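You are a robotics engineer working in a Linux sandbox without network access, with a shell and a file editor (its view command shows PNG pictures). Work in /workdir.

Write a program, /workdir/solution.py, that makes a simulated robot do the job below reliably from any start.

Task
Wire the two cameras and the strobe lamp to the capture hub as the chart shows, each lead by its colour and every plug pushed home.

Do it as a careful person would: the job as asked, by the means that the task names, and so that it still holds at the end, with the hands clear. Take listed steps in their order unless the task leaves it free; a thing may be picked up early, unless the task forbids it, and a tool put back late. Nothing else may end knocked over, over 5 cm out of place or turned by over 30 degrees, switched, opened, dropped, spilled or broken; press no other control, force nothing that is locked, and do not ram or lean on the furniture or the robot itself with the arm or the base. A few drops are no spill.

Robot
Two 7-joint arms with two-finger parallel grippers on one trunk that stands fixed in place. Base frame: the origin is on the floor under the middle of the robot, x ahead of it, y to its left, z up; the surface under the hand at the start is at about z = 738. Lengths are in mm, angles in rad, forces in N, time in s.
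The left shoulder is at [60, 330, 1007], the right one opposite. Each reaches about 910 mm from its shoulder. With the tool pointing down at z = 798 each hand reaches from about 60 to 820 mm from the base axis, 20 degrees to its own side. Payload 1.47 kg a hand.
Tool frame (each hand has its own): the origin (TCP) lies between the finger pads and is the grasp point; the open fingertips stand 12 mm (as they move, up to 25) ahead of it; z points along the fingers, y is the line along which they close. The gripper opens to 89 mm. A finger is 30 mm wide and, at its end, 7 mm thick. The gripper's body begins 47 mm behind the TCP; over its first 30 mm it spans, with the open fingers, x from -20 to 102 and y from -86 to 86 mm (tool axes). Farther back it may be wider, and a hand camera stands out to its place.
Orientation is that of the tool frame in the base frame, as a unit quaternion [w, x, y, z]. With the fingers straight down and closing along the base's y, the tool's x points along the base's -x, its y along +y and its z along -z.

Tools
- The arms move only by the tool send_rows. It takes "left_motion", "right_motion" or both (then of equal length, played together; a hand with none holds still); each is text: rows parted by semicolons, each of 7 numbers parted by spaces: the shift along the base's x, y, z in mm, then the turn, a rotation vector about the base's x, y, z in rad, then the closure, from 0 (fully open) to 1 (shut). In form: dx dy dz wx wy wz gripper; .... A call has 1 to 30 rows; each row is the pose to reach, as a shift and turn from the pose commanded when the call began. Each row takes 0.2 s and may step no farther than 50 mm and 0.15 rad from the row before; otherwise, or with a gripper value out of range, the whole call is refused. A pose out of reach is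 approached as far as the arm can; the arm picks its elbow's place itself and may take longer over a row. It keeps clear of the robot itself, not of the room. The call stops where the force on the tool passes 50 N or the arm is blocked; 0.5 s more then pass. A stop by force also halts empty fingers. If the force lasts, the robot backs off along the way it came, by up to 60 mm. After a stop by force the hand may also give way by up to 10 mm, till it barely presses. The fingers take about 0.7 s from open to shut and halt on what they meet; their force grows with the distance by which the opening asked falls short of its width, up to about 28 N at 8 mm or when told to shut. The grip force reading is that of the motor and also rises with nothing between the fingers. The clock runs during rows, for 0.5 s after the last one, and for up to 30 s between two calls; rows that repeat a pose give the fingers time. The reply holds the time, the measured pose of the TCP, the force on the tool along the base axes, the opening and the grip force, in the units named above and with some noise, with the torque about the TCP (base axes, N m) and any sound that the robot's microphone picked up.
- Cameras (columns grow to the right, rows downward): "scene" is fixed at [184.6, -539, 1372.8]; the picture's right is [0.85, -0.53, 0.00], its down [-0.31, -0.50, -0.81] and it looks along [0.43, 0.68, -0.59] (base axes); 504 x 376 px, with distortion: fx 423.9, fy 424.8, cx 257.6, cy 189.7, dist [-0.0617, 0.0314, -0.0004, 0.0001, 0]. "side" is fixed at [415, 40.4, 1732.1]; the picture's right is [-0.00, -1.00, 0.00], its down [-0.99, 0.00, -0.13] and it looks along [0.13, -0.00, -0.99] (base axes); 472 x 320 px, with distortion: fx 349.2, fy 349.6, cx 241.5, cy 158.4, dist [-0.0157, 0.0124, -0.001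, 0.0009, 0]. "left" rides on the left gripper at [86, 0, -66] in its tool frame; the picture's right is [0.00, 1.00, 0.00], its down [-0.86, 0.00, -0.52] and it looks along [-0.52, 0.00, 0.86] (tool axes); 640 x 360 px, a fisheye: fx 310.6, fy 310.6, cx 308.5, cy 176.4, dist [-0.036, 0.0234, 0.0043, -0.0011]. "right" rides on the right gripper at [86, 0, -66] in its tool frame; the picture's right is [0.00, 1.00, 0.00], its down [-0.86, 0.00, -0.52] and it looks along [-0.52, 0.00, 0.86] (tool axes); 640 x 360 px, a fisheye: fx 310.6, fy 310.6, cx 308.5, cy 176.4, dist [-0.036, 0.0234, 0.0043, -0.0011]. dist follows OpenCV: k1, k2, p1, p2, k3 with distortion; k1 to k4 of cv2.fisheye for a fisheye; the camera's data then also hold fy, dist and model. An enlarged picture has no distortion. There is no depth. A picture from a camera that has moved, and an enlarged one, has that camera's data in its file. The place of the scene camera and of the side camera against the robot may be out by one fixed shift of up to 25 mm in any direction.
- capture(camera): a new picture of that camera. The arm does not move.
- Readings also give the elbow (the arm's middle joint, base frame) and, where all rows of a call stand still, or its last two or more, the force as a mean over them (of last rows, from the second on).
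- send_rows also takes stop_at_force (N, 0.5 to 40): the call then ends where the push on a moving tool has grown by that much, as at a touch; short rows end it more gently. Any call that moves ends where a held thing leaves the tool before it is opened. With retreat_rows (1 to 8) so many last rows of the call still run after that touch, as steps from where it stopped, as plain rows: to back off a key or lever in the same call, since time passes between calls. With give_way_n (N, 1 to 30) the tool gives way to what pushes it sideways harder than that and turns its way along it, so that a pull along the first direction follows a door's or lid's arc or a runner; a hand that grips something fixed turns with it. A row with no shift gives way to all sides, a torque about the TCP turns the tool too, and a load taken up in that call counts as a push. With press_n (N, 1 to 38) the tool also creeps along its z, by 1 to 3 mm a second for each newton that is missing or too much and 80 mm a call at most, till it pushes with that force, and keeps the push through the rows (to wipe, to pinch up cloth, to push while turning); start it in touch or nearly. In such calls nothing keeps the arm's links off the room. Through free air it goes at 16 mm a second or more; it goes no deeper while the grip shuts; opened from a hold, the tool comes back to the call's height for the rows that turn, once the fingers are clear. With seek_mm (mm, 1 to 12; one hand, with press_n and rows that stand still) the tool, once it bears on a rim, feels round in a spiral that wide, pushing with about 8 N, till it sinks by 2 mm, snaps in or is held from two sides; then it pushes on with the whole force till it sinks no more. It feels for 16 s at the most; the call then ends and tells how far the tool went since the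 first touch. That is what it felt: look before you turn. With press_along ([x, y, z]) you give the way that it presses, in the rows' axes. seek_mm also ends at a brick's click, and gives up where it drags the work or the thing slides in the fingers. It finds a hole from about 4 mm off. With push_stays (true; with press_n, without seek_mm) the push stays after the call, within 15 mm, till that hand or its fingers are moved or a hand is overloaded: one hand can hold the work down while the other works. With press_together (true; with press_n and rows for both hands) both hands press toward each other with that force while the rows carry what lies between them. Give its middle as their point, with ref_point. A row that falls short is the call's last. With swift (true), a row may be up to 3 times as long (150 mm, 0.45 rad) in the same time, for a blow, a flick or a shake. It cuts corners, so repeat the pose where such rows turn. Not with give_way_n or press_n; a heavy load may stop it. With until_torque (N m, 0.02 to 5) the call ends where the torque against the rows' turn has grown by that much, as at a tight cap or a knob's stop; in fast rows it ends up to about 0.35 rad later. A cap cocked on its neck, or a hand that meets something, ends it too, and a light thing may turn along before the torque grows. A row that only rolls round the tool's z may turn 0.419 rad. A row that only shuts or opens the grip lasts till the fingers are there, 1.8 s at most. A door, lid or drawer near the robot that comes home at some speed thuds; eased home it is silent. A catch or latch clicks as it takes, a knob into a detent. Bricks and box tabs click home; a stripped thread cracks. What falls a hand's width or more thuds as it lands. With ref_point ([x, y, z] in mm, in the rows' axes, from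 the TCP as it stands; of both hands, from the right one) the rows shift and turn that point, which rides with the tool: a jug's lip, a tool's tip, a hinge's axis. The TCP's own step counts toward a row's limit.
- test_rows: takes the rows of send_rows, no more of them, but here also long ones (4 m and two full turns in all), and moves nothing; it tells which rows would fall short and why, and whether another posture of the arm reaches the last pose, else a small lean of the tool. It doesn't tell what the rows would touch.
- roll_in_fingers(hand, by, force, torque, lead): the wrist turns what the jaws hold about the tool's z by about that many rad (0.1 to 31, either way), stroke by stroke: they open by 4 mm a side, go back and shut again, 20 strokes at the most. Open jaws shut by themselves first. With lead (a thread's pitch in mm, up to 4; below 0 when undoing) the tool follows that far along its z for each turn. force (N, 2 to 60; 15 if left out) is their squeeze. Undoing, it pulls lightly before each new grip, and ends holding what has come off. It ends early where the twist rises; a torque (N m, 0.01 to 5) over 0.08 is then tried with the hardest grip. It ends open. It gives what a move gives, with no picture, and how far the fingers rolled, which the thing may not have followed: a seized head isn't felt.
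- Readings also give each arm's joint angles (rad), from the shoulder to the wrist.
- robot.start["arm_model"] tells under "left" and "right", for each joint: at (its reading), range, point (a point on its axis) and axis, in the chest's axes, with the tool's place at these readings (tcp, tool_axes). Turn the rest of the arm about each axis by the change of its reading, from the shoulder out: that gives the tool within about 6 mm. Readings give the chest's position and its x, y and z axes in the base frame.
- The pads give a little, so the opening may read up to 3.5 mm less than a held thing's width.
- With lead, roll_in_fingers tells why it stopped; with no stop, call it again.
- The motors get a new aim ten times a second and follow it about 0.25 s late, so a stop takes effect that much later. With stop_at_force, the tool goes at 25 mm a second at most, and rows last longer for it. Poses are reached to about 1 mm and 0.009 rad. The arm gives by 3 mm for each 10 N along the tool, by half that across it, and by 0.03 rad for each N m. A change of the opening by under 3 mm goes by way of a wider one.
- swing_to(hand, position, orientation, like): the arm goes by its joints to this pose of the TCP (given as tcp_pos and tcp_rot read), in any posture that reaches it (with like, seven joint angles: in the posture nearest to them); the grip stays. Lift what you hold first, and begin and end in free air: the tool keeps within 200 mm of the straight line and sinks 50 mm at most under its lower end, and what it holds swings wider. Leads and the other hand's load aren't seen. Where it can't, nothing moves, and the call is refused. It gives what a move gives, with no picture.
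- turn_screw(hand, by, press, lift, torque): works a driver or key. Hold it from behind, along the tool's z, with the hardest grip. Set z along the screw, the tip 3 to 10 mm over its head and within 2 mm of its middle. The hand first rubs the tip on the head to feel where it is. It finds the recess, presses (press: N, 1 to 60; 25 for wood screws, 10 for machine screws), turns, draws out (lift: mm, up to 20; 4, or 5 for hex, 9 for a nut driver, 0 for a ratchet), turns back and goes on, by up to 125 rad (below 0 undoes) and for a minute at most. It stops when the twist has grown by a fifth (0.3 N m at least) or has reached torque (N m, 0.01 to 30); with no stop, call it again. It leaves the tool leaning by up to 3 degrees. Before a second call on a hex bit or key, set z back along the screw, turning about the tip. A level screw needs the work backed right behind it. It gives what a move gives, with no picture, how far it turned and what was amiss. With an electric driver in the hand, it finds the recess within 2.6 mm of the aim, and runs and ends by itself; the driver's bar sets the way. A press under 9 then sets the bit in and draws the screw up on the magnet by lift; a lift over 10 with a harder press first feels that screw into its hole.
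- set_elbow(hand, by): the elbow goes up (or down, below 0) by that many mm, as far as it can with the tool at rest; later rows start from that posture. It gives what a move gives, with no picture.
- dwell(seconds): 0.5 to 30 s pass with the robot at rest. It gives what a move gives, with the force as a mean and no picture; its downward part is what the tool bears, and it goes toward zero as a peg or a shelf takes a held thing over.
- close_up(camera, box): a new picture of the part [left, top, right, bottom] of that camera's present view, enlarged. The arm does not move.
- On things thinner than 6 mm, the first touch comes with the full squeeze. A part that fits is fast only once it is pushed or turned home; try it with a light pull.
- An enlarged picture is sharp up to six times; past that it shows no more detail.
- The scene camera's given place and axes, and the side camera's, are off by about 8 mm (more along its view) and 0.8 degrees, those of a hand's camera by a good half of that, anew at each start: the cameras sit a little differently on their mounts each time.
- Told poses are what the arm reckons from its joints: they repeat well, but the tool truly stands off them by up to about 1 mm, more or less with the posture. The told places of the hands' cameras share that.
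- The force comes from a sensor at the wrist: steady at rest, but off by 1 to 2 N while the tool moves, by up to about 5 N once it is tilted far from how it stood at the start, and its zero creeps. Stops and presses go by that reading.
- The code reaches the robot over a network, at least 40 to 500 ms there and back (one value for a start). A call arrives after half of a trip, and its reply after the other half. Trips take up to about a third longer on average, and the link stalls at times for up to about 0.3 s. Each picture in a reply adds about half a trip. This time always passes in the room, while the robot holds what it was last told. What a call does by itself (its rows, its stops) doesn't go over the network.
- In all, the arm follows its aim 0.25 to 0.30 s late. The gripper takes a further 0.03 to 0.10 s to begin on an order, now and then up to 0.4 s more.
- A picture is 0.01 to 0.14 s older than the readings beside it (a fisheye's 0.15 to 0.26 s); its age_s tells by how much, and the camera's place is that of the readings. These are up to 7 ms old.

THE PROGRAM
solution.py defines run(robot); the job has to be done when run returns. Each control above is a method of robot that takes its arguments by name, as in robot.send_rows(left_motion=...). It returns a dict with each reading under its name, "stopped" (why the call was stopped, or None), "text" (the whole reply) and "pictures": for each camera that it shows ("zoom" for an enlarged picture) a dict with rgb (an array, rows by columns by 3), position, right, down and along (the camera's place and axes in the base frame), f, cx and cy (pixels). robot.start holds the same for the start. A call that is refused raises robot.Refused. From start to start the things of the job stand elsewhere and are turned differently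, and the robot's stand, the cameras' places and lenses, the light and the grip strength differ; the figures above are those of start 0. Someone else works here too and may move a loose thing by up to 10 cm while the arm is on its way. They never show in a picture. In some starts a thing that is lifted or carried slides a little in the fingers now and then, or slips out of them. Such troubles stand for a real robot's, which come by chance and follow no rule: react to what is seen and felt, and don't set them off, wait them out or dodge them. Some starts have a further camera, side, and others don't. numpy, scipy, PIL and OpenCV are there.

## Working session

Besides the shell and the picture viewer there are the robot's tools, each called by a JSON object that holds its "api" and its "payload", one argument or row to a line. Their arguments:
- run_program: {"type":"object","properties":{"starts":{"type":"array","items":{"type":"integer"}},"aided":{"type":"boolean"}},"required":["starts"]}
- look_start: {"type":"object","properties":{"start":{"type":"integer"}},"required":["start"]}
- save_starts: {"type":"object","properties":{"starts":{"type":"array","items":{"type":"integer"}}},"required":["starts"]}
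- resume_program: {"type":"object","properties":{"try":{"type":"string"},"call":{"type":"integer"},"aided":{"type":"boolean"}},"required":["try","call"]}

Start 0 reads:
time: 0.0
left_tcp_pos: [391.0, 248.5, 1049.4]
left_tcp_rot: [0.0, -0.001, 1.0, -0.001]
left_ft_force: [0.0, 0.0, 0.0]
left_torque: [0.0, 0.0, 0.0]
left_gripper_width: 88.8
left_grip_force: 0.0
left_joint angles: [0.618, -0.497, -0.297, 2.25, -0.141, 1.372, -2.758]
left_elbow: [-8.9, 398.0, 1287.9]
right_tcp_pos: [373.3, -118.8, 1113.0]
right_tcp_rot: [0.0, 0.0, 1.0, 0.0]
right_ft_force: [0.0, 0.0, 0.0]
right_torque: [0.0, 0.0, 0.0]
right_gripper_width: 88.8
right_grip_force: 0.0
right_joint angles: [1.021, -0.353, -0.34, 1.953, -0.115, 1.522, -2.436]
right_elbow: [46.0, -386.0, 1298.8]
chest position: [0.0, 0.1, 1007.2]
chest axes: [[1.0, 0.0004, 0.0], [-0.0004, 1.0, 0.0], [0.0, 0.0, 1.0]]
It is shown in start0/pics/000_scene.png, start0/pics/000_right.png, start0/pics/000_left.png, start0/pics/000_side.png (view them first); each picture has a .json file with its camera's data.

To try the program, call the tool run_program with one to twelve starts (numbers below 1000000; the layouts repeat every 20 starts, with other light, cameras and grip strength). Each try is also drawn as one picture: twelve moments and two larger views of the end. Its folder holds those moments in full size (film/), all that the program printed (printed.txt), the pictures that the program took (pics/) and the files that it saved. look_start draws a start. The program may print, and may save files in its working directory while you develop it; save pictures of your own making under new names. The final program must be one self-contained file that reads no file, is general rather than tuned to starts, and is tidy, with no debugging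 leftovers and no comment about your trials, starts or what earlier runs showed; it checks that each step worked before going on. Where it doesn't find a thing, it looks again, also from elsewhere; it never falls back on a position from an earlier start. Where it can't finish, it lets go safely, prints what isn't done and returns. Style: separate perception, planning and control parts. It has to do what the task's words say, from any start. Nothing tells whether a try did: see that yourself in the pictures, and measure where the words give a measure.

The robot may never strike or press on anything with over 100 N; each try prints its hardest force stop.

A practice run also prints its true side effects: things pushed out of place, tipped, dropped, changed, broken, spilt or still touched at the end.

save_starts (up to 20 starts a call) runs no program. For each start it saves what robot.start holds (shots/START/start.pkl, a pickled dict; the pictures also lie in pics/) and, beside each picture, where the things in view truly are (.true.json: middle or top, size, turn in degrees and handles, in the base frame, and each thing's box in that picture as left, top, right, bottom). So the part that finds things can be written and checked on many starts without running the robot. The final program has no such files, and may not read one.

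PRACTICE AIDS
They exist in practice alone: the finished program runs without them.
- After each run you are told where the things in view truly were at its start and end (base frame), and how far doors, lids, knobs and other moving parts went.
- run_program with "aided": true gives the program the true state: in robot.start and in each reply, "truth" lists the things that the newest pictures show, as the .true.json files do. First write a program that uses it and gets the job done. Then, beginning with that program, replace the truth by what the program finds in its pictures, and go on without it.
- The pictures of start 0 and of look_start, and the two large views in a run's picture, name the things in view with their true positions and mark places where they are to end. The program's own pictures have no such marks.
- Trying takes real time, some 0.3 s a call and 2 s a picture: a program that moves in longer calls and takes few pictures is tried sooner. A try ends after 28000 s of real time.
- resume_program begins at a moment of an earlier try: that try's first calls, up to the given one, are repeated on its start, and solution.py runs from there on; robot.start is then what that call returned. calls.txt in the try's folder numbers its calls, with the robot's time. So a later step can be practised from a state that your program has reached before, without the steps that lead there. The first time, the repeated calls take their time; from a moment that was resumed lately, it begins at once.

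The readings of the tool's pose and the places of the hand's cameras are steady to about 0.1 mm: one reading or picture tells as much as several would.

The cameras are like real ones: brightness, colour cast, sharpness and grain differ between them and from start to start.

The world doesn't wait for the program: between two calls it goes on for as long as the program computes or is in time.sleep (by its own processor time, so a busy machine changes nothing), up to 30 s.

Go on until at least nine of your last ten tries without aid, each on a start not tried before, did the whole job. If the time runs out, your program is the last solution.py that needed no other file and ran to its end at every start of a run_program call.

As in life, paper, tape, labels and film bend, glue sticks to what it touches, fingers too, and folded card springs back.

```bash
cd /workdir; ls -laR . | head -60; for f in start0/pics/*.json; do echo $f; cat $f; echo; done; nproc; free -g; python3 -V; python3 -c "import cv2, numpy, scipy; print(cv2.__version__, numpy.__version__, scipy.__version__)"; pip list 2>/dev/null
```

```text
.:
total 16
drwxr-xr-x  4 agent agent 4096 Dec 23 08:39 .
drwxr-xr-x 22 root  root  4096 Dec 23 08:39 ..
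drwxr-xr-x  2 agent agent 4096 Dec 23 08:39 pics
drwxr-xr-x  3 agent agent 4096 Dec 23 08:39 start0

./pics:
total 8
drwxr-xr-x 2 agent agent 4096 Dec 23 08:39 .
drwxr-xr-x 4 agent agent 4096 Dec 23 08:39 ..

./start0:
total 12
drwxr-xr-x 3 agent agent 4096 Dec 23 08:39 .
drwxr-xr-x 4 agent agent 4096 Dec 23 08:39 ..
drwxr-xr-x 2 agent agent 4096 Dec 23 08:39 pics

./start0/pics:
total 1248
drwxr-xr-x 2 agent agent   4096 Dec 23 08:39 .
drwxr-xr-x 3 agent agent   4096 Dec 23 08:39 ..
-rw-r--r-- 1 agent agent    270 Jan  1  1970 000_left.json
-rw-r--r-- 1 agent agent 310553 Jan  1  1970 000_left.png
-rw-r--r-- 1 agent agent    272 Jan  1  1970 000_right.json
-rw-r--r-- 1 agent agent 359402 Jan  1  1970 000_right.png
-rw-r--r-- 1 agent agent    276 Jan  1  1970 000_scene.json
-rw-r--r-- 1 agent agent 322918 Jan  1  1970 000_scene.png
-rw-r--r-- 1 agent agent    271 Jan  1  1970 000_side.json
-rw-r--r-- 1 agent agent 256720 Jan  1  1970 000_side.png
start0/pics/000_left.json
{"position": [304.8, 248.9, 1115.2], "right": [0.0007, 1.0, -0.0026], "down": [0.8556, 0.0008, 0.5176], "along": [0.5176, -0.0026, -0.8556], "f": 310.6, "cx": 308.5, "cy": 176.4, "fy": 310.6, "dist": [-0.036, 0.0234, 0.0043, -0.0011], "model": "fisheye", "age_s": 0.171}
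start0/pics/000_right.json
{"position": [286.5, -119.2, 1178.5], "right": [0.0011, 1.0, -0.0006], "down": [0.8556, -0.0006, 0.5178], "along": [0.5178, -0.0011, -0.8556], "f": 310.6, "cx": 308.5, "cy": 176.4, "fy": 310.6, "dist": [-0.036, 0.0234, 0.0043, -0.0011], "model": "fisheye", "age_s": 0.189}
start0/pics/000_scene.json
{"position": [184.6, -539.0, 1372.8], "right": [0.8482, -0.5296, 0.0], "down": [-0.3127, -0.5008, -0.8071], "along": [0.4275, 0.6846, -0.5904], "f": 423.9, "cx": 257.6, "cy": 189.7, "fy": 424.8, "dist": [-0.0617, 0.0314, -0.0004, 0.0001, 0], "model": "radial", "age_s": 0.119}
start0/pics/000_side.json
{"position": [415.0, 40.4, 1732.1], "right": [-0.0024, -1.0, 0.0], "down": [-0.9915, 0.0024, -0.1299], "along": [0.1299, -0.0003, -0.9915], "f": 349.2, "cx": 241.5, "cy": 158.4, "fy": 349.6, "dist": [-0.0157, 0.0124, -0.001, 0.0009, 0], "model": "radial", "age_s": 0.131}
2
               total        used        free      shared  buff/cache   available
Mem:               3           0           3           0           0           3
Swap:              0           0           0
Python 3.13.15
4.12.0 2.3.5 1.16.1
```

View /workdir/start0/pics/000_scene.png

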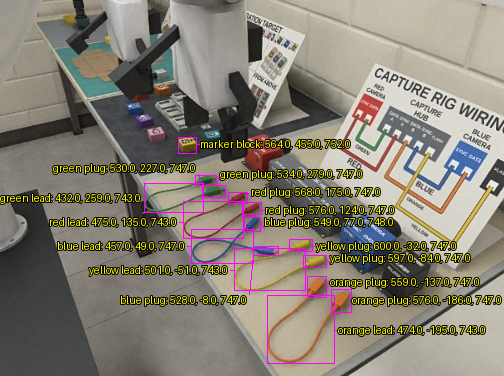

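View /workdir/start0/pics/000_right.png

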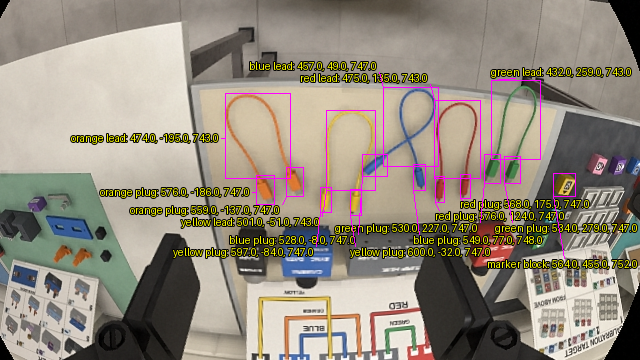

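View /workdir/start0/pics/000_left.png

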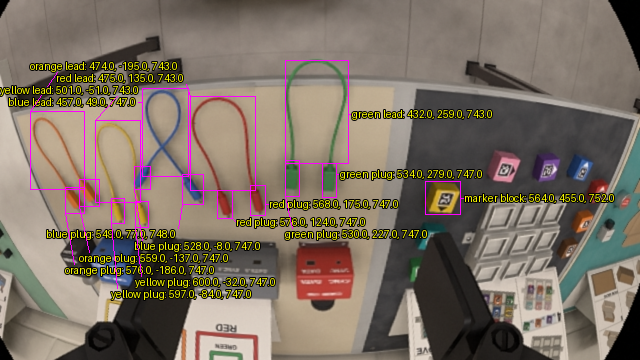

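View /workdir/start0/pics/000_side.png

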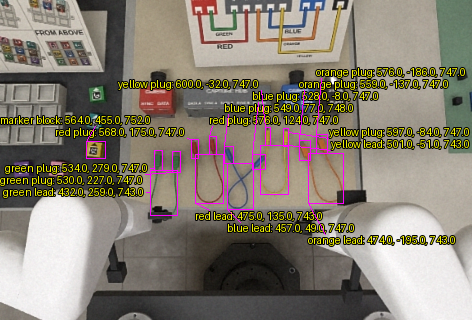

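{"api": "save_starts", "payload": {
  "starts": [0,1,2,3,4,5,6,7,8,9,10,11,12,13,14,15,16,17,18,19]
}}

```text
shots/0: start.pkl, pics/000_scene.true.json, pics/000_right.true.json, pics/000_left.true.json, pics/000_side.true.json
shots/1: start.pkl, pics/000_scene.true.json, pics/000_right.true.json, pics/000_left.true.json, pics/000_side.true.json
shots/2: start.pkl, pics/000_scene.true.json, pics/000_right.true.json, pics/000_left.true.json, pics/000_side.true.json
shots/3: start.pkl, pics/000_scene.true.json, pics/000_right.true.json, pics/000_left.true.json, pics/000_side.true.json
shots/4: start.pkl, pics/000_scene.true.json, pics/000_right.true.json, pics/000_left.true.json, pics/000_side.true.json
shots/5: start.pkl, pics/000_scene.true.json, pics/000_right.true.json, pics/000_left.true.json, pics/000_side.true.json
shots/6: start.pkl, pics/000_scene.true.json, pics/000_right.true.json, pics/000_left.true.json, pics/000_side.true.json
shots/7: start.pkl, pics/000_scene.true.json, pics/000_right.true.json, pics/000_left.true.json, pics/000_side.true.json
shots/8: start.pkl, pics/000_scene.true.json, pics/000_right.true.json, pics/000_left.true.json, pics/000_side.true.json
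shots/9: start.pkl, pics/000_scene.true.json, pics/000_right.true.json, pics/000_left.true.json, pics/000_side.true.json
shots/10: start.pkl, pics/000_scene.true.json, pics/000_right.true.json, pics/000_left.true.json, pics/000_side.true.json
shots/11: start.pkl, pics/000_scene.true.json, pics/000_right.true.json, pics/000_left.true.json, pics/000_side.true.json
shots/12: start.pkl, pics/000_scene.true.json, pics/000_right.true.json, pics/000_left.true.json, pics/000_side.true.json
shots/13: start.pkl, pics/000_scene.true.json, pics/000_right.true.json, pics/000_left.true.json, pics/000_side.true.json
shots/14: start.pkl, pics/000_scene.true.json, pics/000_right.true.json, pics/000_left.true.json, pics/000_side.true.json
shots/15: start.pkl, pics/000_scene.true.json, pics/000_right.true.json, pics/000_left.true.json, pics/000_side.true.json
shots/16: start.pkl, pics/000_scene.true.json, pics/000_right.true.json, pics/000_left.true.json, pics/000_side.true.json
shots/17: start.pkl, pics/000_scene.true.json, pics/000_right.true.json, pics/000_left.true.json, pics/000_side.true.json
shots/18: start.pkl, pics/000_scene.true.json, pics/000_right.true.json, pics/000_left.true.json, pics/000_side.true.json
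shots/19: start.pkl, pics/000_scene.true.json, pics/000_right.true.json, pics/000_left.true.json, pics/000_side.true.json
```

{"api": "look_start", "payload": {
  "start": 1
}}

```text
time: 0.0
left_tcp_pos: [469.6, 227.3, 1003.2]
left_tcp_rot: [0.0, 0.0, 1.0, 0.0]
left_ft_force: [0.0, 0.0, 0.0]
left_torque: [0.0, 0.0, 0.0]
left_gripper_width: 88.8
left_grip_force: 0.0
left_joint angles: [1.382, -0.365, -1.005, 2.117, -0.323, 1.243, -2.625]
left_elbow: [88.9, 415.1, 1290.8]
right_tcp_pos: [439.8, -144.7, 1028.4]
right_tcp_rot: [0.0, 0.0, 1.0, 0.001]
right_ft_force: [0.0, 0.0, 0.0]
right_torque: [0.0, 0.0, 0.0]
right_gripper_width: 88.8
right_grip_force: 0.0
right_joint angles: [1.454, -0.318, -0.881, 2.059, -0.251, 1.295, -2.473]
right_elbow: [93.0, -393.9, 1296.2]
chest position: [0.1, -0.2, 1006.9]
chest axes: [[1.0, 0.0004, 0.0], [-0.0004, 1.0, 0.0], [0.0, 0.0, 1.0]]
pictures: runs/002_start1/pics/000_scene.png, runs/002_start1/pics/000_right.png, runs/002_start1/pics/000_left.png, runs/002_start1/pics/000_side.png
```

```bash
cd /workdir; ls shots/0 shots/0/pics; for c in scene right left side; do echo $c; cat shots/0/pics/000_$c.true.json; echo; done; python3 -c "
import pickle
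d=pickle.load(open('shots/0/start.pkl','rb'))
for k,v in d.items():
    if k=='pictures':
        for c,p in v.items(): print(c,{a:(b if a!='rgb' else b.shape) for a,b in p.items()})
    else: print(k,repr(v))
"
```

```text
shots/0:
pics
start.pkl

shots/0/pics:
000_left.json
000_left.png
000_left.true.json
000_right.json
000_right.png
000_right.true.json
000_scene.json
000_scene.png
000_scene.true.json
000_side.json
000_side.png
000_side.true.json
scene
{"time_s": 0.0, "things": [{"name": "red lead", "centre": [475.0, 135.0, 743.0], "corners": [[420.0, 153.0, 742.0], [429.0, 103.0, 742.0], [552.0, 120.0, 747.0], [544.0, 171.0, 747.0]], "top_z": 747.0, "box": [183, 201, 243, 238]}, {"name": "red plug", "centre": [568.0, 175.0, 747.0], "size": [15.0, 15.0, 52.0], "yaw": -82.0, "tilt": 90, "foot_top_z": [740.0, 755.0], "box": [228, 192, 247, 203]}, {"name": "red plug", "centre": [576.0, 124.0, 747.0], "size": [15.0, 15.0, 52.0], "yaw": -82.0, "tilt": 90, "foot_top_z": [740.0, 755.0], "box": [242, 202, 261, 214]}, {"name": "green lead", "centre": [432.0, 259.0, 743.0], "corners": [[380.0, 238.0, 742.0], [504.0, 229.0, 747.0], [508.0, 280.0, 747.0], [384.0, 288.0, 742.0]], "top_z": 747.0, "box": [144, 183, 203, 212]}, {"name": "green plug", "centre": [534.0, 279.0, 747.0], "size": [17.0, 15.0, 56.0], "yaw": -94.0, "tilt": 90, "foot_top_z": [740.0, 755.0], "box": [195, 175, 216, 185]}, {"name": "green plug", "centre": [530.0, 227.0, 747.0], "size": [17.0, 15.0, 56.0], "yaw": -94.0, "tilt": 90, "foot_top_z": [740.0, 755.0], "box": [202, 185, 225, 197]}, {"name": "blue lead", "centre": [457.0, 49.0, 747.0], "corners": [[404.0, 37.0, 742.0], [510.0, 9.0, 748.0], [527.0, 68.0, 747.0], [413.0, 79.0, 746.0]], "top_z": 752.0, "box": [191, 229, 253, 263]}, {"name": "blue plug", "centre":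 [549.0, 77.0, 748.0], "size": [15.0, 15.0, 52.0], "yaw": 113.0, "tilt": 91, "foot_top_z": [738.0, 757.0], "box": [244, 217, 260, 231]}, {"name": "blue plug", "centre": [528.0, -8.0, 747.0], "size": [15.0, 15.0, 52.0], "yaw": 47.0, "tilt": 90, "foot_top_z": [739.0, 755.0], "box": [253, 246, 278, 255]}, {"name": "orange lead", "centre": [474.0, -195.0, 743.0], "corners": [[418.0, -189.0, 742.0], [435.0, -237.0, 742.0], [552.0, -195.0, 747.0], [534.0, -146.0, 747.0]], "top_z": 747.0, "box": [267, 295, 334, 363]}, {"name": "orange plug", "centre": [559.0, -137.0, 747.0], "size": [17.0, 15.0, 56.0], "yaw": -70.0, "tilt": 90, "foot_top_z": [740.0, 755.0], "box": [307, 276, 326, 297]}, {"name": "orange plug", "centre": [576.0, -186.0, 747.0], "size": [17.0, 15.0, 56.0], "yaw": -70.0, "tilt": 90, "foot_top_z": [740.0, 755.0], "box": [331, 289, 351, 312]}, {"name": "yellow lead", "centre": [501.0, -51.0, 743.0], "corners": [[448.0, -72.0, 742.0], [573.0, -82.0, 747.0], [576.0, -31.0, 747.0], [452.0, -22.0, 742.0]], "top_z": 747.0, "box": [234, 248, 305, 290]}, {"name": "yellow plug", "centre": [600.0, -32.0, 747.0], "size": [15.0, 15.0, 52.0], "yaw": -94.0, "tilt": 90, "foot_top_z": [740.0, 755.0], "box": [289, 239, 312, 251]}, {"name": "yellow plug", "centre": [597.0, -84.0, 747.0], "size": [15.0, 15.0, 52.0], "yaw": -95.0, "tilt": 90, "foot_top_z": [740.0, 755.0], "box": [303, 255, 326, 267]}, {"name": "marker block", "centre": [564.0, 455.0, 752.0], "size": [40.0, 40.0, 24.0], "yaw": -96.0, "tilt": 0, "foot_top_z": [740.0, 764.0], "box": [178, 137, 196, 153]}]}
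right
{"time_s": 0.0, "things": [{"name": "red lead", "centre": [475.0, 135.0, 743.0], "corners": [[420.0, 153.0, 742.0], [429.0, 103.0, 742.0], [552.0, 120.0, 747.0], [544.0, 171.0, 747.0]], "top_z": 747.0, "box": [434, 100, 480, 178]}, {"name": "red plug", "centre": [568.0, 175.0, 747.0], "size": [15.0, 15.0, 52.0], "yaw": -82.0, "tilt": 90, "foot_top_z": [740.0, 755.0], "box": [460, 174, 470, 198]}, {"name": "red plug", "centre": [576.0, 124.0, 747.0], "size": [15.0, 15.0, 52.0], "yaw": -82.0, "tilt": 90, "foot_top_z": [740.0, 755.0], "box": [435, 176, 444, 202]}, {"name": "green lead", "centre": [432.0, 259.0, 743.0], "corners": [[380.0, 238.0, 742.0], [504.0, 229.0, 747.0], [508.0, 280.0, 747.0], [384.0, 288.0, 742.0]], "top_z": 747.0, "box": [491, 80, 540, 159]}, {"name": "green plug", "centre": [534.0, 279.0, 747.0], "size": [17.0, 15.0, 56.0], "yaw": -94.0, "tilt": 90, "foot_top_z": [740.0, 755.0], "box": [504, 156, 520, 183]}, {"name": "green plug", "centre": [530.0, 227.0, 747.0], "size": [17.0, 15.0, 56.0], "yaw": -94.0, "tilt": 90, "foot_top_z": [740.0, 755.0], "box": [484, 154, 500, 183]}, {"name": "blue lead", "centre": [457.0, 49.0, 747.0], "corners": [[404.0, 37.0, 742.0], [510.0, 9.0, 748.0], [527.0, 68.0, 747.0], [413.0, 79.0, 746.0]], "top_z": 752.0, "box": [383, 87, 438, 166]}, {"name": "blue plug", "centre": [549.0, 77.0, 748.0], "size": [15.0, 15.0, 52.0], "yaw": 113.0, "tilt": 91, "foot_top_z": [738.0, 757.0], "box": [413, 164, 425, 190]}, {"name": "blue plug", "centre": [528.0, -8.0, 747.0], "size": [15.0, 15.0, 52.0], "yaw": 47.0, "tilt": 90, "foot_top_z": [739.0, 755.0], "box": [362, 154, 387, 176]}, {"name": "orange lead", "centre": [474.0, -195.0, 743.0], "corners": [[418.0, -189.0, 742.0], [435.0, -237.0, 742.0], [552.0, -195.0, 747.0], [534.0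, -146.0, 747.0]], "top_z": 747.0, "box": [225, 93, 290, 178]}, {"name": "orange plug", "centre": [559.0, -137.0, 747.0], "size": [17.0, 15.0, 56.0], "yaw": -70.0, "tilt": 90, "foot_top_z": [740.0, 755.0], "box": [286, 167, 303, 196]}, {"name": "orange plug", "centre": [576.0, -186.0, 747.0], "size": [17.0, 15.0, 56.0], "yaw": -70.0, "tilt": 90, "foot_top_z": [740.0, 755.0], "box": [256, 175, 274, 204]}, {"name": "yellow lead", "centre": [501.0, -51.0, 743.0], "corners": [[448.0, -72.0, 742.0], [573.0, -82.0, 747.0], [576.0, -31.0, 747.0], [452.0, -22.0, 742.0]], "top_z": 747.0, "box": [326, 110, 375, 190]}, {"name": "yellow plug", "centre": [600.0, -32.0, 747.0], "size": [15.0, 15.0, 52.0], "yaw": -94.0, "tilt": 90, "foot_top_z": [740.0, 755.0], "box": [350, 189, 361, 215]}, {"name": "yellow plug", "centre": [597.0, -84.0, 747.0], "size": [15.0, 15.0, 52.0], "yaw": -95.0, "tilt": 90, "foot_top_z": [740.0, 755.0], "box": [320, 187, 331, 212]}, {"name": "marker block", "centre": [564.0, 455.0, 752.0], "size": [40.0, 40.0, 24.0], "yaw": -96.0, "tilt": 0, "foot_top_z": [740.0, 764.0], "box": [553, 173, 575, 196]}]}
left
{"time_s": 0.0, "things": [{"name": "red lead", "centre": [475.0, 135.0, 743.0], "corners": [[420.0, 153.0, 742.0], [429.0, 103.0, 742.0], [552.0, 120.0, 747.0], [544.0, 171.0, 747.0]], "top_z": 747.0, "box": [190, 96, 255, 190]}, {"name": "red plug", "centre": [568.0, 175.0, 747.0], "size": [15.0, 15.0, 52.0], "yaw": -82.0, "tilt": 90, "foot_top_z": [740.0, 755.0], "box": [250, 185, 265, 215]}, {"name": "red plug", "centre": [576.0, 124.0, 747.0], "size": [15.0, 15.0, 52.0], "yaw": -82.0, "tilt": 90, "foot_top_z": [740.0, 755.0], "box": [217, 190, 232, 218]}, {"name": "green lead", "centre": [432.0, 259.0, 743.0], "corners": [[380.0, 238.0, 742.0], [504.0,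 229.0, 747.0], [508.0, 280.0, 747.0], [384.0, 288.0, 742.0]], "top_z": 747.0, "box": [285, 60, 348, 163]}, {"name": "green plug", "centre": [534.0, 279.0, 747.0], "size": [17.0, 15.0, 56.0], "yaw": -94.0, "tilt": 90, "foot_top_z": [740.0, 755.0], "box": [322, 163, 336, 197]}, {"name": "green plug", "centre": [530.0, 227.0, 747.0], "size": [17.0, 15.0, 56.0], "yaw": -94.0, "tilt": 90, "foot_top_z": [740.0, 755.0], "box": [285, 160, 299, 196]}, {"name": "blue lead", "centre": [457.0, 49.0, 747.0], "corners": [[404.0, 37.0, 742.0], [510.0, 9.0, 748.0], [527.0, 68.0, 747.0], [413.0, 79.0, 746.0]], "top_z": 752.0, "box": [142, 88, 188, 176]}, {"name": "blue plug", "centre": [549.0, 77.0, 748.0], "size": [15.0, 15.0, 52.0], "yaw": 113.0, "tilt": 91, "foot_top_z": [738.0, 757.0], "box": [182, 174, 203, 204]}, {"name": "blue plug", "centre": [528.0, -8.0, 747.0], "size": [15.0, 15.0, 52.0], "yaw": 47.0, "tilt": 90, "foot_top_z": [739.0, 755.0], "box": [134, 166, 150, 189]}, {"name": "orange lead", "centre": [474.0, -195.0, 743.0], "corners": [[418.0, -189.0, 742.0], [435.0, -237.0, 742.0], [552.0, -195.0, 747.0], [534.0, -146.0, 747.0]], "top_z": 747.0, "box": [30, 111, 84, 189]}, {"name": "orange plug", "centre": [559.0, -137.0, 747.0], "size": [17.0, 15.0, 56.0], "yaw": -70.0, "tilt": 90, "foot_top_z": [740.0, 755.0], "box": [79, 179, 99, 206]}, {"name": "orange plug", "centre": [576.0, -186.0, 747.0], "size": [17.0, 15.0, 56.0], "yaw": -70.0, "tilt": 90, "foot_top_z": [740.0, 755.0], "box": [65, 187, 84, 213]}, {"name": "yellow lead", "centre": [501.0, -51.0, 743.0], "corners": [[448.0, -72.0, 742.0], [573.0, -82.0, 747.0], [576.0, -31.0, 747.0], [452.0, -22.0, 742.0]], "top_z": 747.0, "box": [95, 120, 140, 202]}, {"name": "yellow plug", "centre": [600.0, -32.0, 747.0], "size":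 [15.0, 15.0, 52.0], "yaw": -94.0, "tilt": 90, "foot_top_z": [740.0, 755.0], "box": [135, 201, 148, 227]}, {"name": "yellow plug", "centre": [597.0, -84.0, 747.0], "size": [15.0, 15.0, 52.0], "yaw": -95.0, "tilt": 90, "foot_top_z": [740.0, 755.0], "box": [111, 198, 124, 223]}, {"name": "marker block", "centre": [564.0, 455.0, 752.0], "size": [40.0, 40.0, 24.0], "yaw": -96.0, "tilt": 0, "foot_top_z": [740.0, 764.0], "box": [425, 181, 460, 214]}]}
side
{"time_s": 0.0, "things": [{"name": "red lead", "centre": [475.0, 135.0, 743.0], "corners": [[420.0, 153.0, 742.0], [429.0, 103.0, 742.0], [552.0, 120.0, 747.0], [544.0, 171.0, 747.0]], "top_z": 747.0, "box": [195, 154, 223, 203]}, {"name": "red plug", "centre": [568.0, 175.0, 747.0], "size": [15.0, 15.0, 52.0], "yaw": -82.0, "tilt": 90, "foot_top_z": [740.0, 755.0], "box": [191, 139, 198, 158]}, {"name": "red plug", "centre": [576.0, 124.0, 747.0], "size": [15.0, 15.0, 52.0], "yaw": -82.0, "tilt": 90, "foot_top_z": [740.0, 755.0], "box": [209, 136, 216, 154]}, {"name": "green lead", "centre": [432.0, 259.0, 743.0], "corners": [[380.0, 238.0, 742.0], [504.0, 229.0, 747.0], [508.0, 280.0, 747.0], [384.0, 288.0, 742.0]], "top_z": 747.0, "box": [150, 170, 177, 215]}, {"name": "green plug", "centre": [534.0, 279.0, 747.0], "size": [17.0, 15.0, 56.0], "yaw": -94.0, "tilt": 90, "foot_top_z": [740.0, 755.0], "box": [154, 150, 162, 170]}, {"name": "green plug", "centre": [530.0, 227.0, 747.0], "size": [17.0, 15.0, 56.0], "yaw": -94.0, "tilt": 90, "foot_top_z": [740.0, 755.0], "box": [172, 151, 180, 172]}, {"name": "blue lead", "centre": [457.0, 49.0, 747.0], "corners": [[404.0, 37.0, 742.0], [510.0, 9.0, 748.0], [527.0, 68.0, 747.0], [413.0, 79.0, 746.0]], "top_z": 752.0, "box": [227, 163, 253, 209]}, {"name": "blue plug", "centre":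 [549.0, 77.0, 748.0], "size": [15.0, 15.0, 52.0], "yaw": 113.0, "tilt": 91, "foot_top_z": [738.0, 757.0], "box": [224, 146, 233, 163]}, {"name": "blue plug", "centre": [528.0, -8.0, 747.0], "size": [15.0, 15.0, 52.0], "yaw": 47.0, "tilt": 90, "foot_top_z": [739.0, 755.0], "box": [252, 154, 265, 169]}, {"name": "orange lead", "centre": [474.0, -195.0, 743.0], "corners": [[418.0, -189.0, 742.0], [435.0, -237.0, 742.0], [552.0, -195.0, 747.0], [534.0, -146.0, 747.0]], "top_z": 747.0, "box": [308, 153, 343, 203]}, {"name": "orange plug", "centre": [559.0, -137.0, 747.0], "size": [17.0, 15.0, 56.0], "yaw": -70.0, "tilt": 90, "foot_top_z": [740.0, 755.0], "box": [299, 140, 310, 160]}, {"name": "orange plug", "centre": [576.0, -186.0, 747.0], "size": [17.0, 15.0, 56.0], "yaw": -70.0, "tilt": 90, "foot_top_z": [740.0, 755.0], "box": [316, 134, 327, 153]}, {"name": "yellow lead", "centre": [501.0, -51.0, 743.0], "corners": [[448.0, -72.0, 742.0], [573.0, -82.0, 747.0], [576.0, -31.0, 747.0], [452.0, -22.0, 742.0]], "top_z": 747.0, "box": [260, 145, 288, 194]}, {"name": "yellow plug", "centre": [600.0, -32.0, 747.0], "size": [15.0, 15.0, 52.0], "yaw": -94.0, "tilt": 90, "foot_top_z": [740.0, 755.0], "box": [265, 127, 270, 145]}, {"name": "yellow plug", "centre": [597.0, -84.0, 747.0], "size": [15.0, 15.0, 52.0], "yaw": -95.0, "tilt": 90, "foot_top_z": [740.0, 755.0], "box": [283, 128, 288, 146]}, {"name": "marker block", "centre": [564.0, 455.0, 752.0], "size": [40.0, 40.0, 24.0], "yaw": -96.0, "tilt": 0, "foot_top_z": [740.0, 764.0], "box": [86, 141, 105, 158]}]}
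stopped None
text 'time: 0.0\nleft_tcp_pos: [391.0, 248.5, 1049.4]\nleft_tcp_rot: [0.0, -0.001, 1.0, -0.001]\nleft_ft_force: [0.0, 0.0, 0.0]\nleft_torque: [0.0, 0.0, 0.0]\nleft_gripper_width: 88.8\nleft_grip_force: 0.0\nleft_joint angles: [0.618, -0.497, -0.297, 2.25, -0.141, 1.372, -2.758]\nleft_elbow: [-8.9, 398.0, 1287.9]\nright_tcp_pos: [373.3, -118.8, 1113.0]\nright_tcp_rot: [0.0, 0.0, 1.0, 0.0]\nright_ft_force: [0.0, 0.0, 0.0]\nright_torque: [0.0, 0.0, 0.0]\nright_gripper_width: 88.8\nright_grip_force: 0.0\nright_joint angles: [1.021, -0.353, -0.34, 1.953, -0.115, 1.522, -2.436]\nright_elbow: [46.0, -386.0, 1298.8]\nchest position: [0.0, 0.1, 1007.2]\nchest axes: [[1.0, 0.0004, 0.0], [-0.0004, 1.0, 0.0], [0.0, 0.0, 1.0]]'
time 0.0
left_tcp_pos [391.0, 248.5, 1049.4]
left_tcp_rot [0.0, -0.001, 1.0, -0.001]
left_ft_force [0.0, 0.0, 0.0]
left_torque [0.0, 0.0, 0.0]
left_gripper_width 88.8
left_grip_force 0.0
left_joint angles [0.618, -0.497, -0.297, 2.25, -0.141, 1.372, -2.758]
left_elbow [-8.9, 398.0, 1287.9]
right_tcp_pos [373.3, -118.8, 1113.0]
right_tcp_rot [0.0, 0.0, 1.0, 0.0]
right_ft_force [0.0, 0.0, 0.0]
right_torque [0.0, 0.0, 0.0]
right_gripper_width 88.8
right_grip_force 0.0
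right_joint angles [1.021, -0.353, -0.34, 1.953, -0.115, 1.522, -2.436]
right_elbow [46.0, -386.0, 1298.8]
chest position [0.0, 0.1, 1007.2]
chest axes [[1.0, 0.0004, 0.0], [-0.0004, 1.0, 0.0], [0.0, 0.0, 1.0]]
scene {'position': array([ 184.6, -539. , 1372.8]), 'right': array([ 0.8482, -0.5296,  0.    ]), 'down': array([-0.3127, -0.5008, -0.8071]), 'along': array([ 0.4275,  0.6846, -0.5904]), 'f': 423.9, 'cx': 257.6, 'cy': 189.7, 'fy': 424.8, 'dist': array([-0.0617,  0.0314, -0.0004,  0.0001,  0.    ]), 'model': 'radial', 'age_s': 0.119, 'rgb': (376, 504, 3)}
right {'position': array([ 286.5, -119.2, 1178.5]), 'right': array([ 1.1e-03,  1.0e+00, -6.0e-04]), 'down': array([ 8.556e-01, -6.000e-04,  5.178e-01]), 'along': array([ 0.5178, -0.0011, -0.8556]), 'f': 310.6, 'cx': 308.5, 'cy': 176.4, 'fy': 310.6, 'dist': array([-0.036 ,  0.0234,  0.0043, -0.0011]), 'model': 'fisheye', 'age_s': 0.189, 'rgb': (360, 640, 3)}
left {'position': array([ 304.8,  248.9, 1115.2]), 'right': array([ 7.0e-04,  1.0e+00, -2.6e-03]), 'down': array([8.556e-01, 8.000e-04, 5.176e-01]), 'along': array([ 0.5176, -0.0026, -0.8556]), 'f': 310.6, 'cx': 308.5, 'cy': 176.4, 'fy': 310.6, 'dist': array([-0.036 ,  0.0234,  0.0043, -0.0011]), 'model': 'fisheye', 'age_s': 0.171, 'rgb': (360, 640, 3)}
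side {'position': array([ 415. ,   40.4, 1732.1]), 'right': array([-0.0024, -1.    ,  0.    ]), 'down': array([-0.9915,  0.0024, -0.1299]), 'along': array([ 1.299e-01, -3.000e-04, -9.915e-01]), 'f': 349.2, 'cx': 241.5, 'cy': 158.4, 'fy': 349.6, 'dist': array([-0.0157,  0.0124, -0.001 ,  0.0009,  0.    ]), 'model': 'radial', 'age_s': 0.131, 'rgb': (320, 472, 3)}
arm_model {'left': {'at': [0.6175, -0.49742, -0.29671, 2.25008, -0.1419, 1.37131, -2.75762], 'range': [[-3.05433, 3.05433], [-2.02458, 2.05949], [-3.05433, 3.05433], [-0.05236, 3.15905], [-3.05433, 3.05433], [-1.65806, 3.10669], [-3.05433, 3.05433]], 'point': [[60.0, 330.0, 0.0], [60.0, 330.0, 0.0], [-54.0, 411.0, 257.5], [-9.1, 397.9, 281.5], [320.4, 276.9, 289.1], [320.4, 276.9, 289.1], [391.0, 248.3, 192.2]], 'axis': [[0.0, 0.0, -1.0], [0.579, 0.8153, 0.0], [0.389, -0.2763, -0.8788], [0.3443, 0.9284, -0.1395], [-0.9092, 0.3668, 0.1972], [0.374, 0.9274, -0.0009], [-0.0006, 0.0012, 1.0]], 'slides': [False, False, False, False, False, False, False], 'tcp': [391.1, 248.1, 42.4], 'tool_axes': [[-1.0, -0.0007, -0.0006], [-0.0007, 1.0, -0.0012], [0.0006, -0.0012, -1.0]]}, 'right': {'at': [1.02067, -0.35273, -0.33964, 1.9525, -0.11537, 1.52263, -2.43613], 'range': [[-3.05433, 3.05433], [-2.02458, 2.05949], [-3.05433, 3.05433], [-0.05236, 3.15905], [-3.05433, 3.05433], [-1.65806, 3.10669], [-3.05433, 3.05433]], 'point': [[60.0, -330.0, 0.0], [60.0, -330.0, 0.0], [7.1, -416.3, 275.0], [46.3, -385.8, 292.1], [315.2, -168.3, 352.7], [315.2, -168.3, 352.7], [373.1, -118.9, 255.8]], 'axis': [[0.0, 0.0, 1.0], [-0.8524, 0.5228, 0.0], [-0.1806, -0.2944, 0.9385], [-0.6403, 0.7594, 0.115], [0.7601, 0.6481, -0.0474], [-0.6488, 0.761, 0.0], [0.0007, 0.0005, -1.0]], 'slides': [False, False, False, False, False, False, False], 'tcp':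 [373.2, -118.8, 106.0], 'tool_axes': [[-1.0, -0.0005, -0.0007], [-0.0005, 1.0, 0.0005], [0.0007, 0.0005, -1.0]]}}
```

```bash
cd /workdir; mkdir -p tmp; python3 -c "
import cv2,numpy as np
for g in range(5):
    ims=[cv2.imread(f'shots/{i}/pics/000_scene.png') for i in range(4*g,4*g+4)]
    ims=[cv2.resize(i,(1008,752),interpolation=cv2.INTER_CUBIC) for i in ims]
    cv2.imwrite(f'tmp/scene{g}.png',np.vstack([np.hstack(ims[:2]),np.hstack(ims[2:])]))
"
```

```text
(no output)
```

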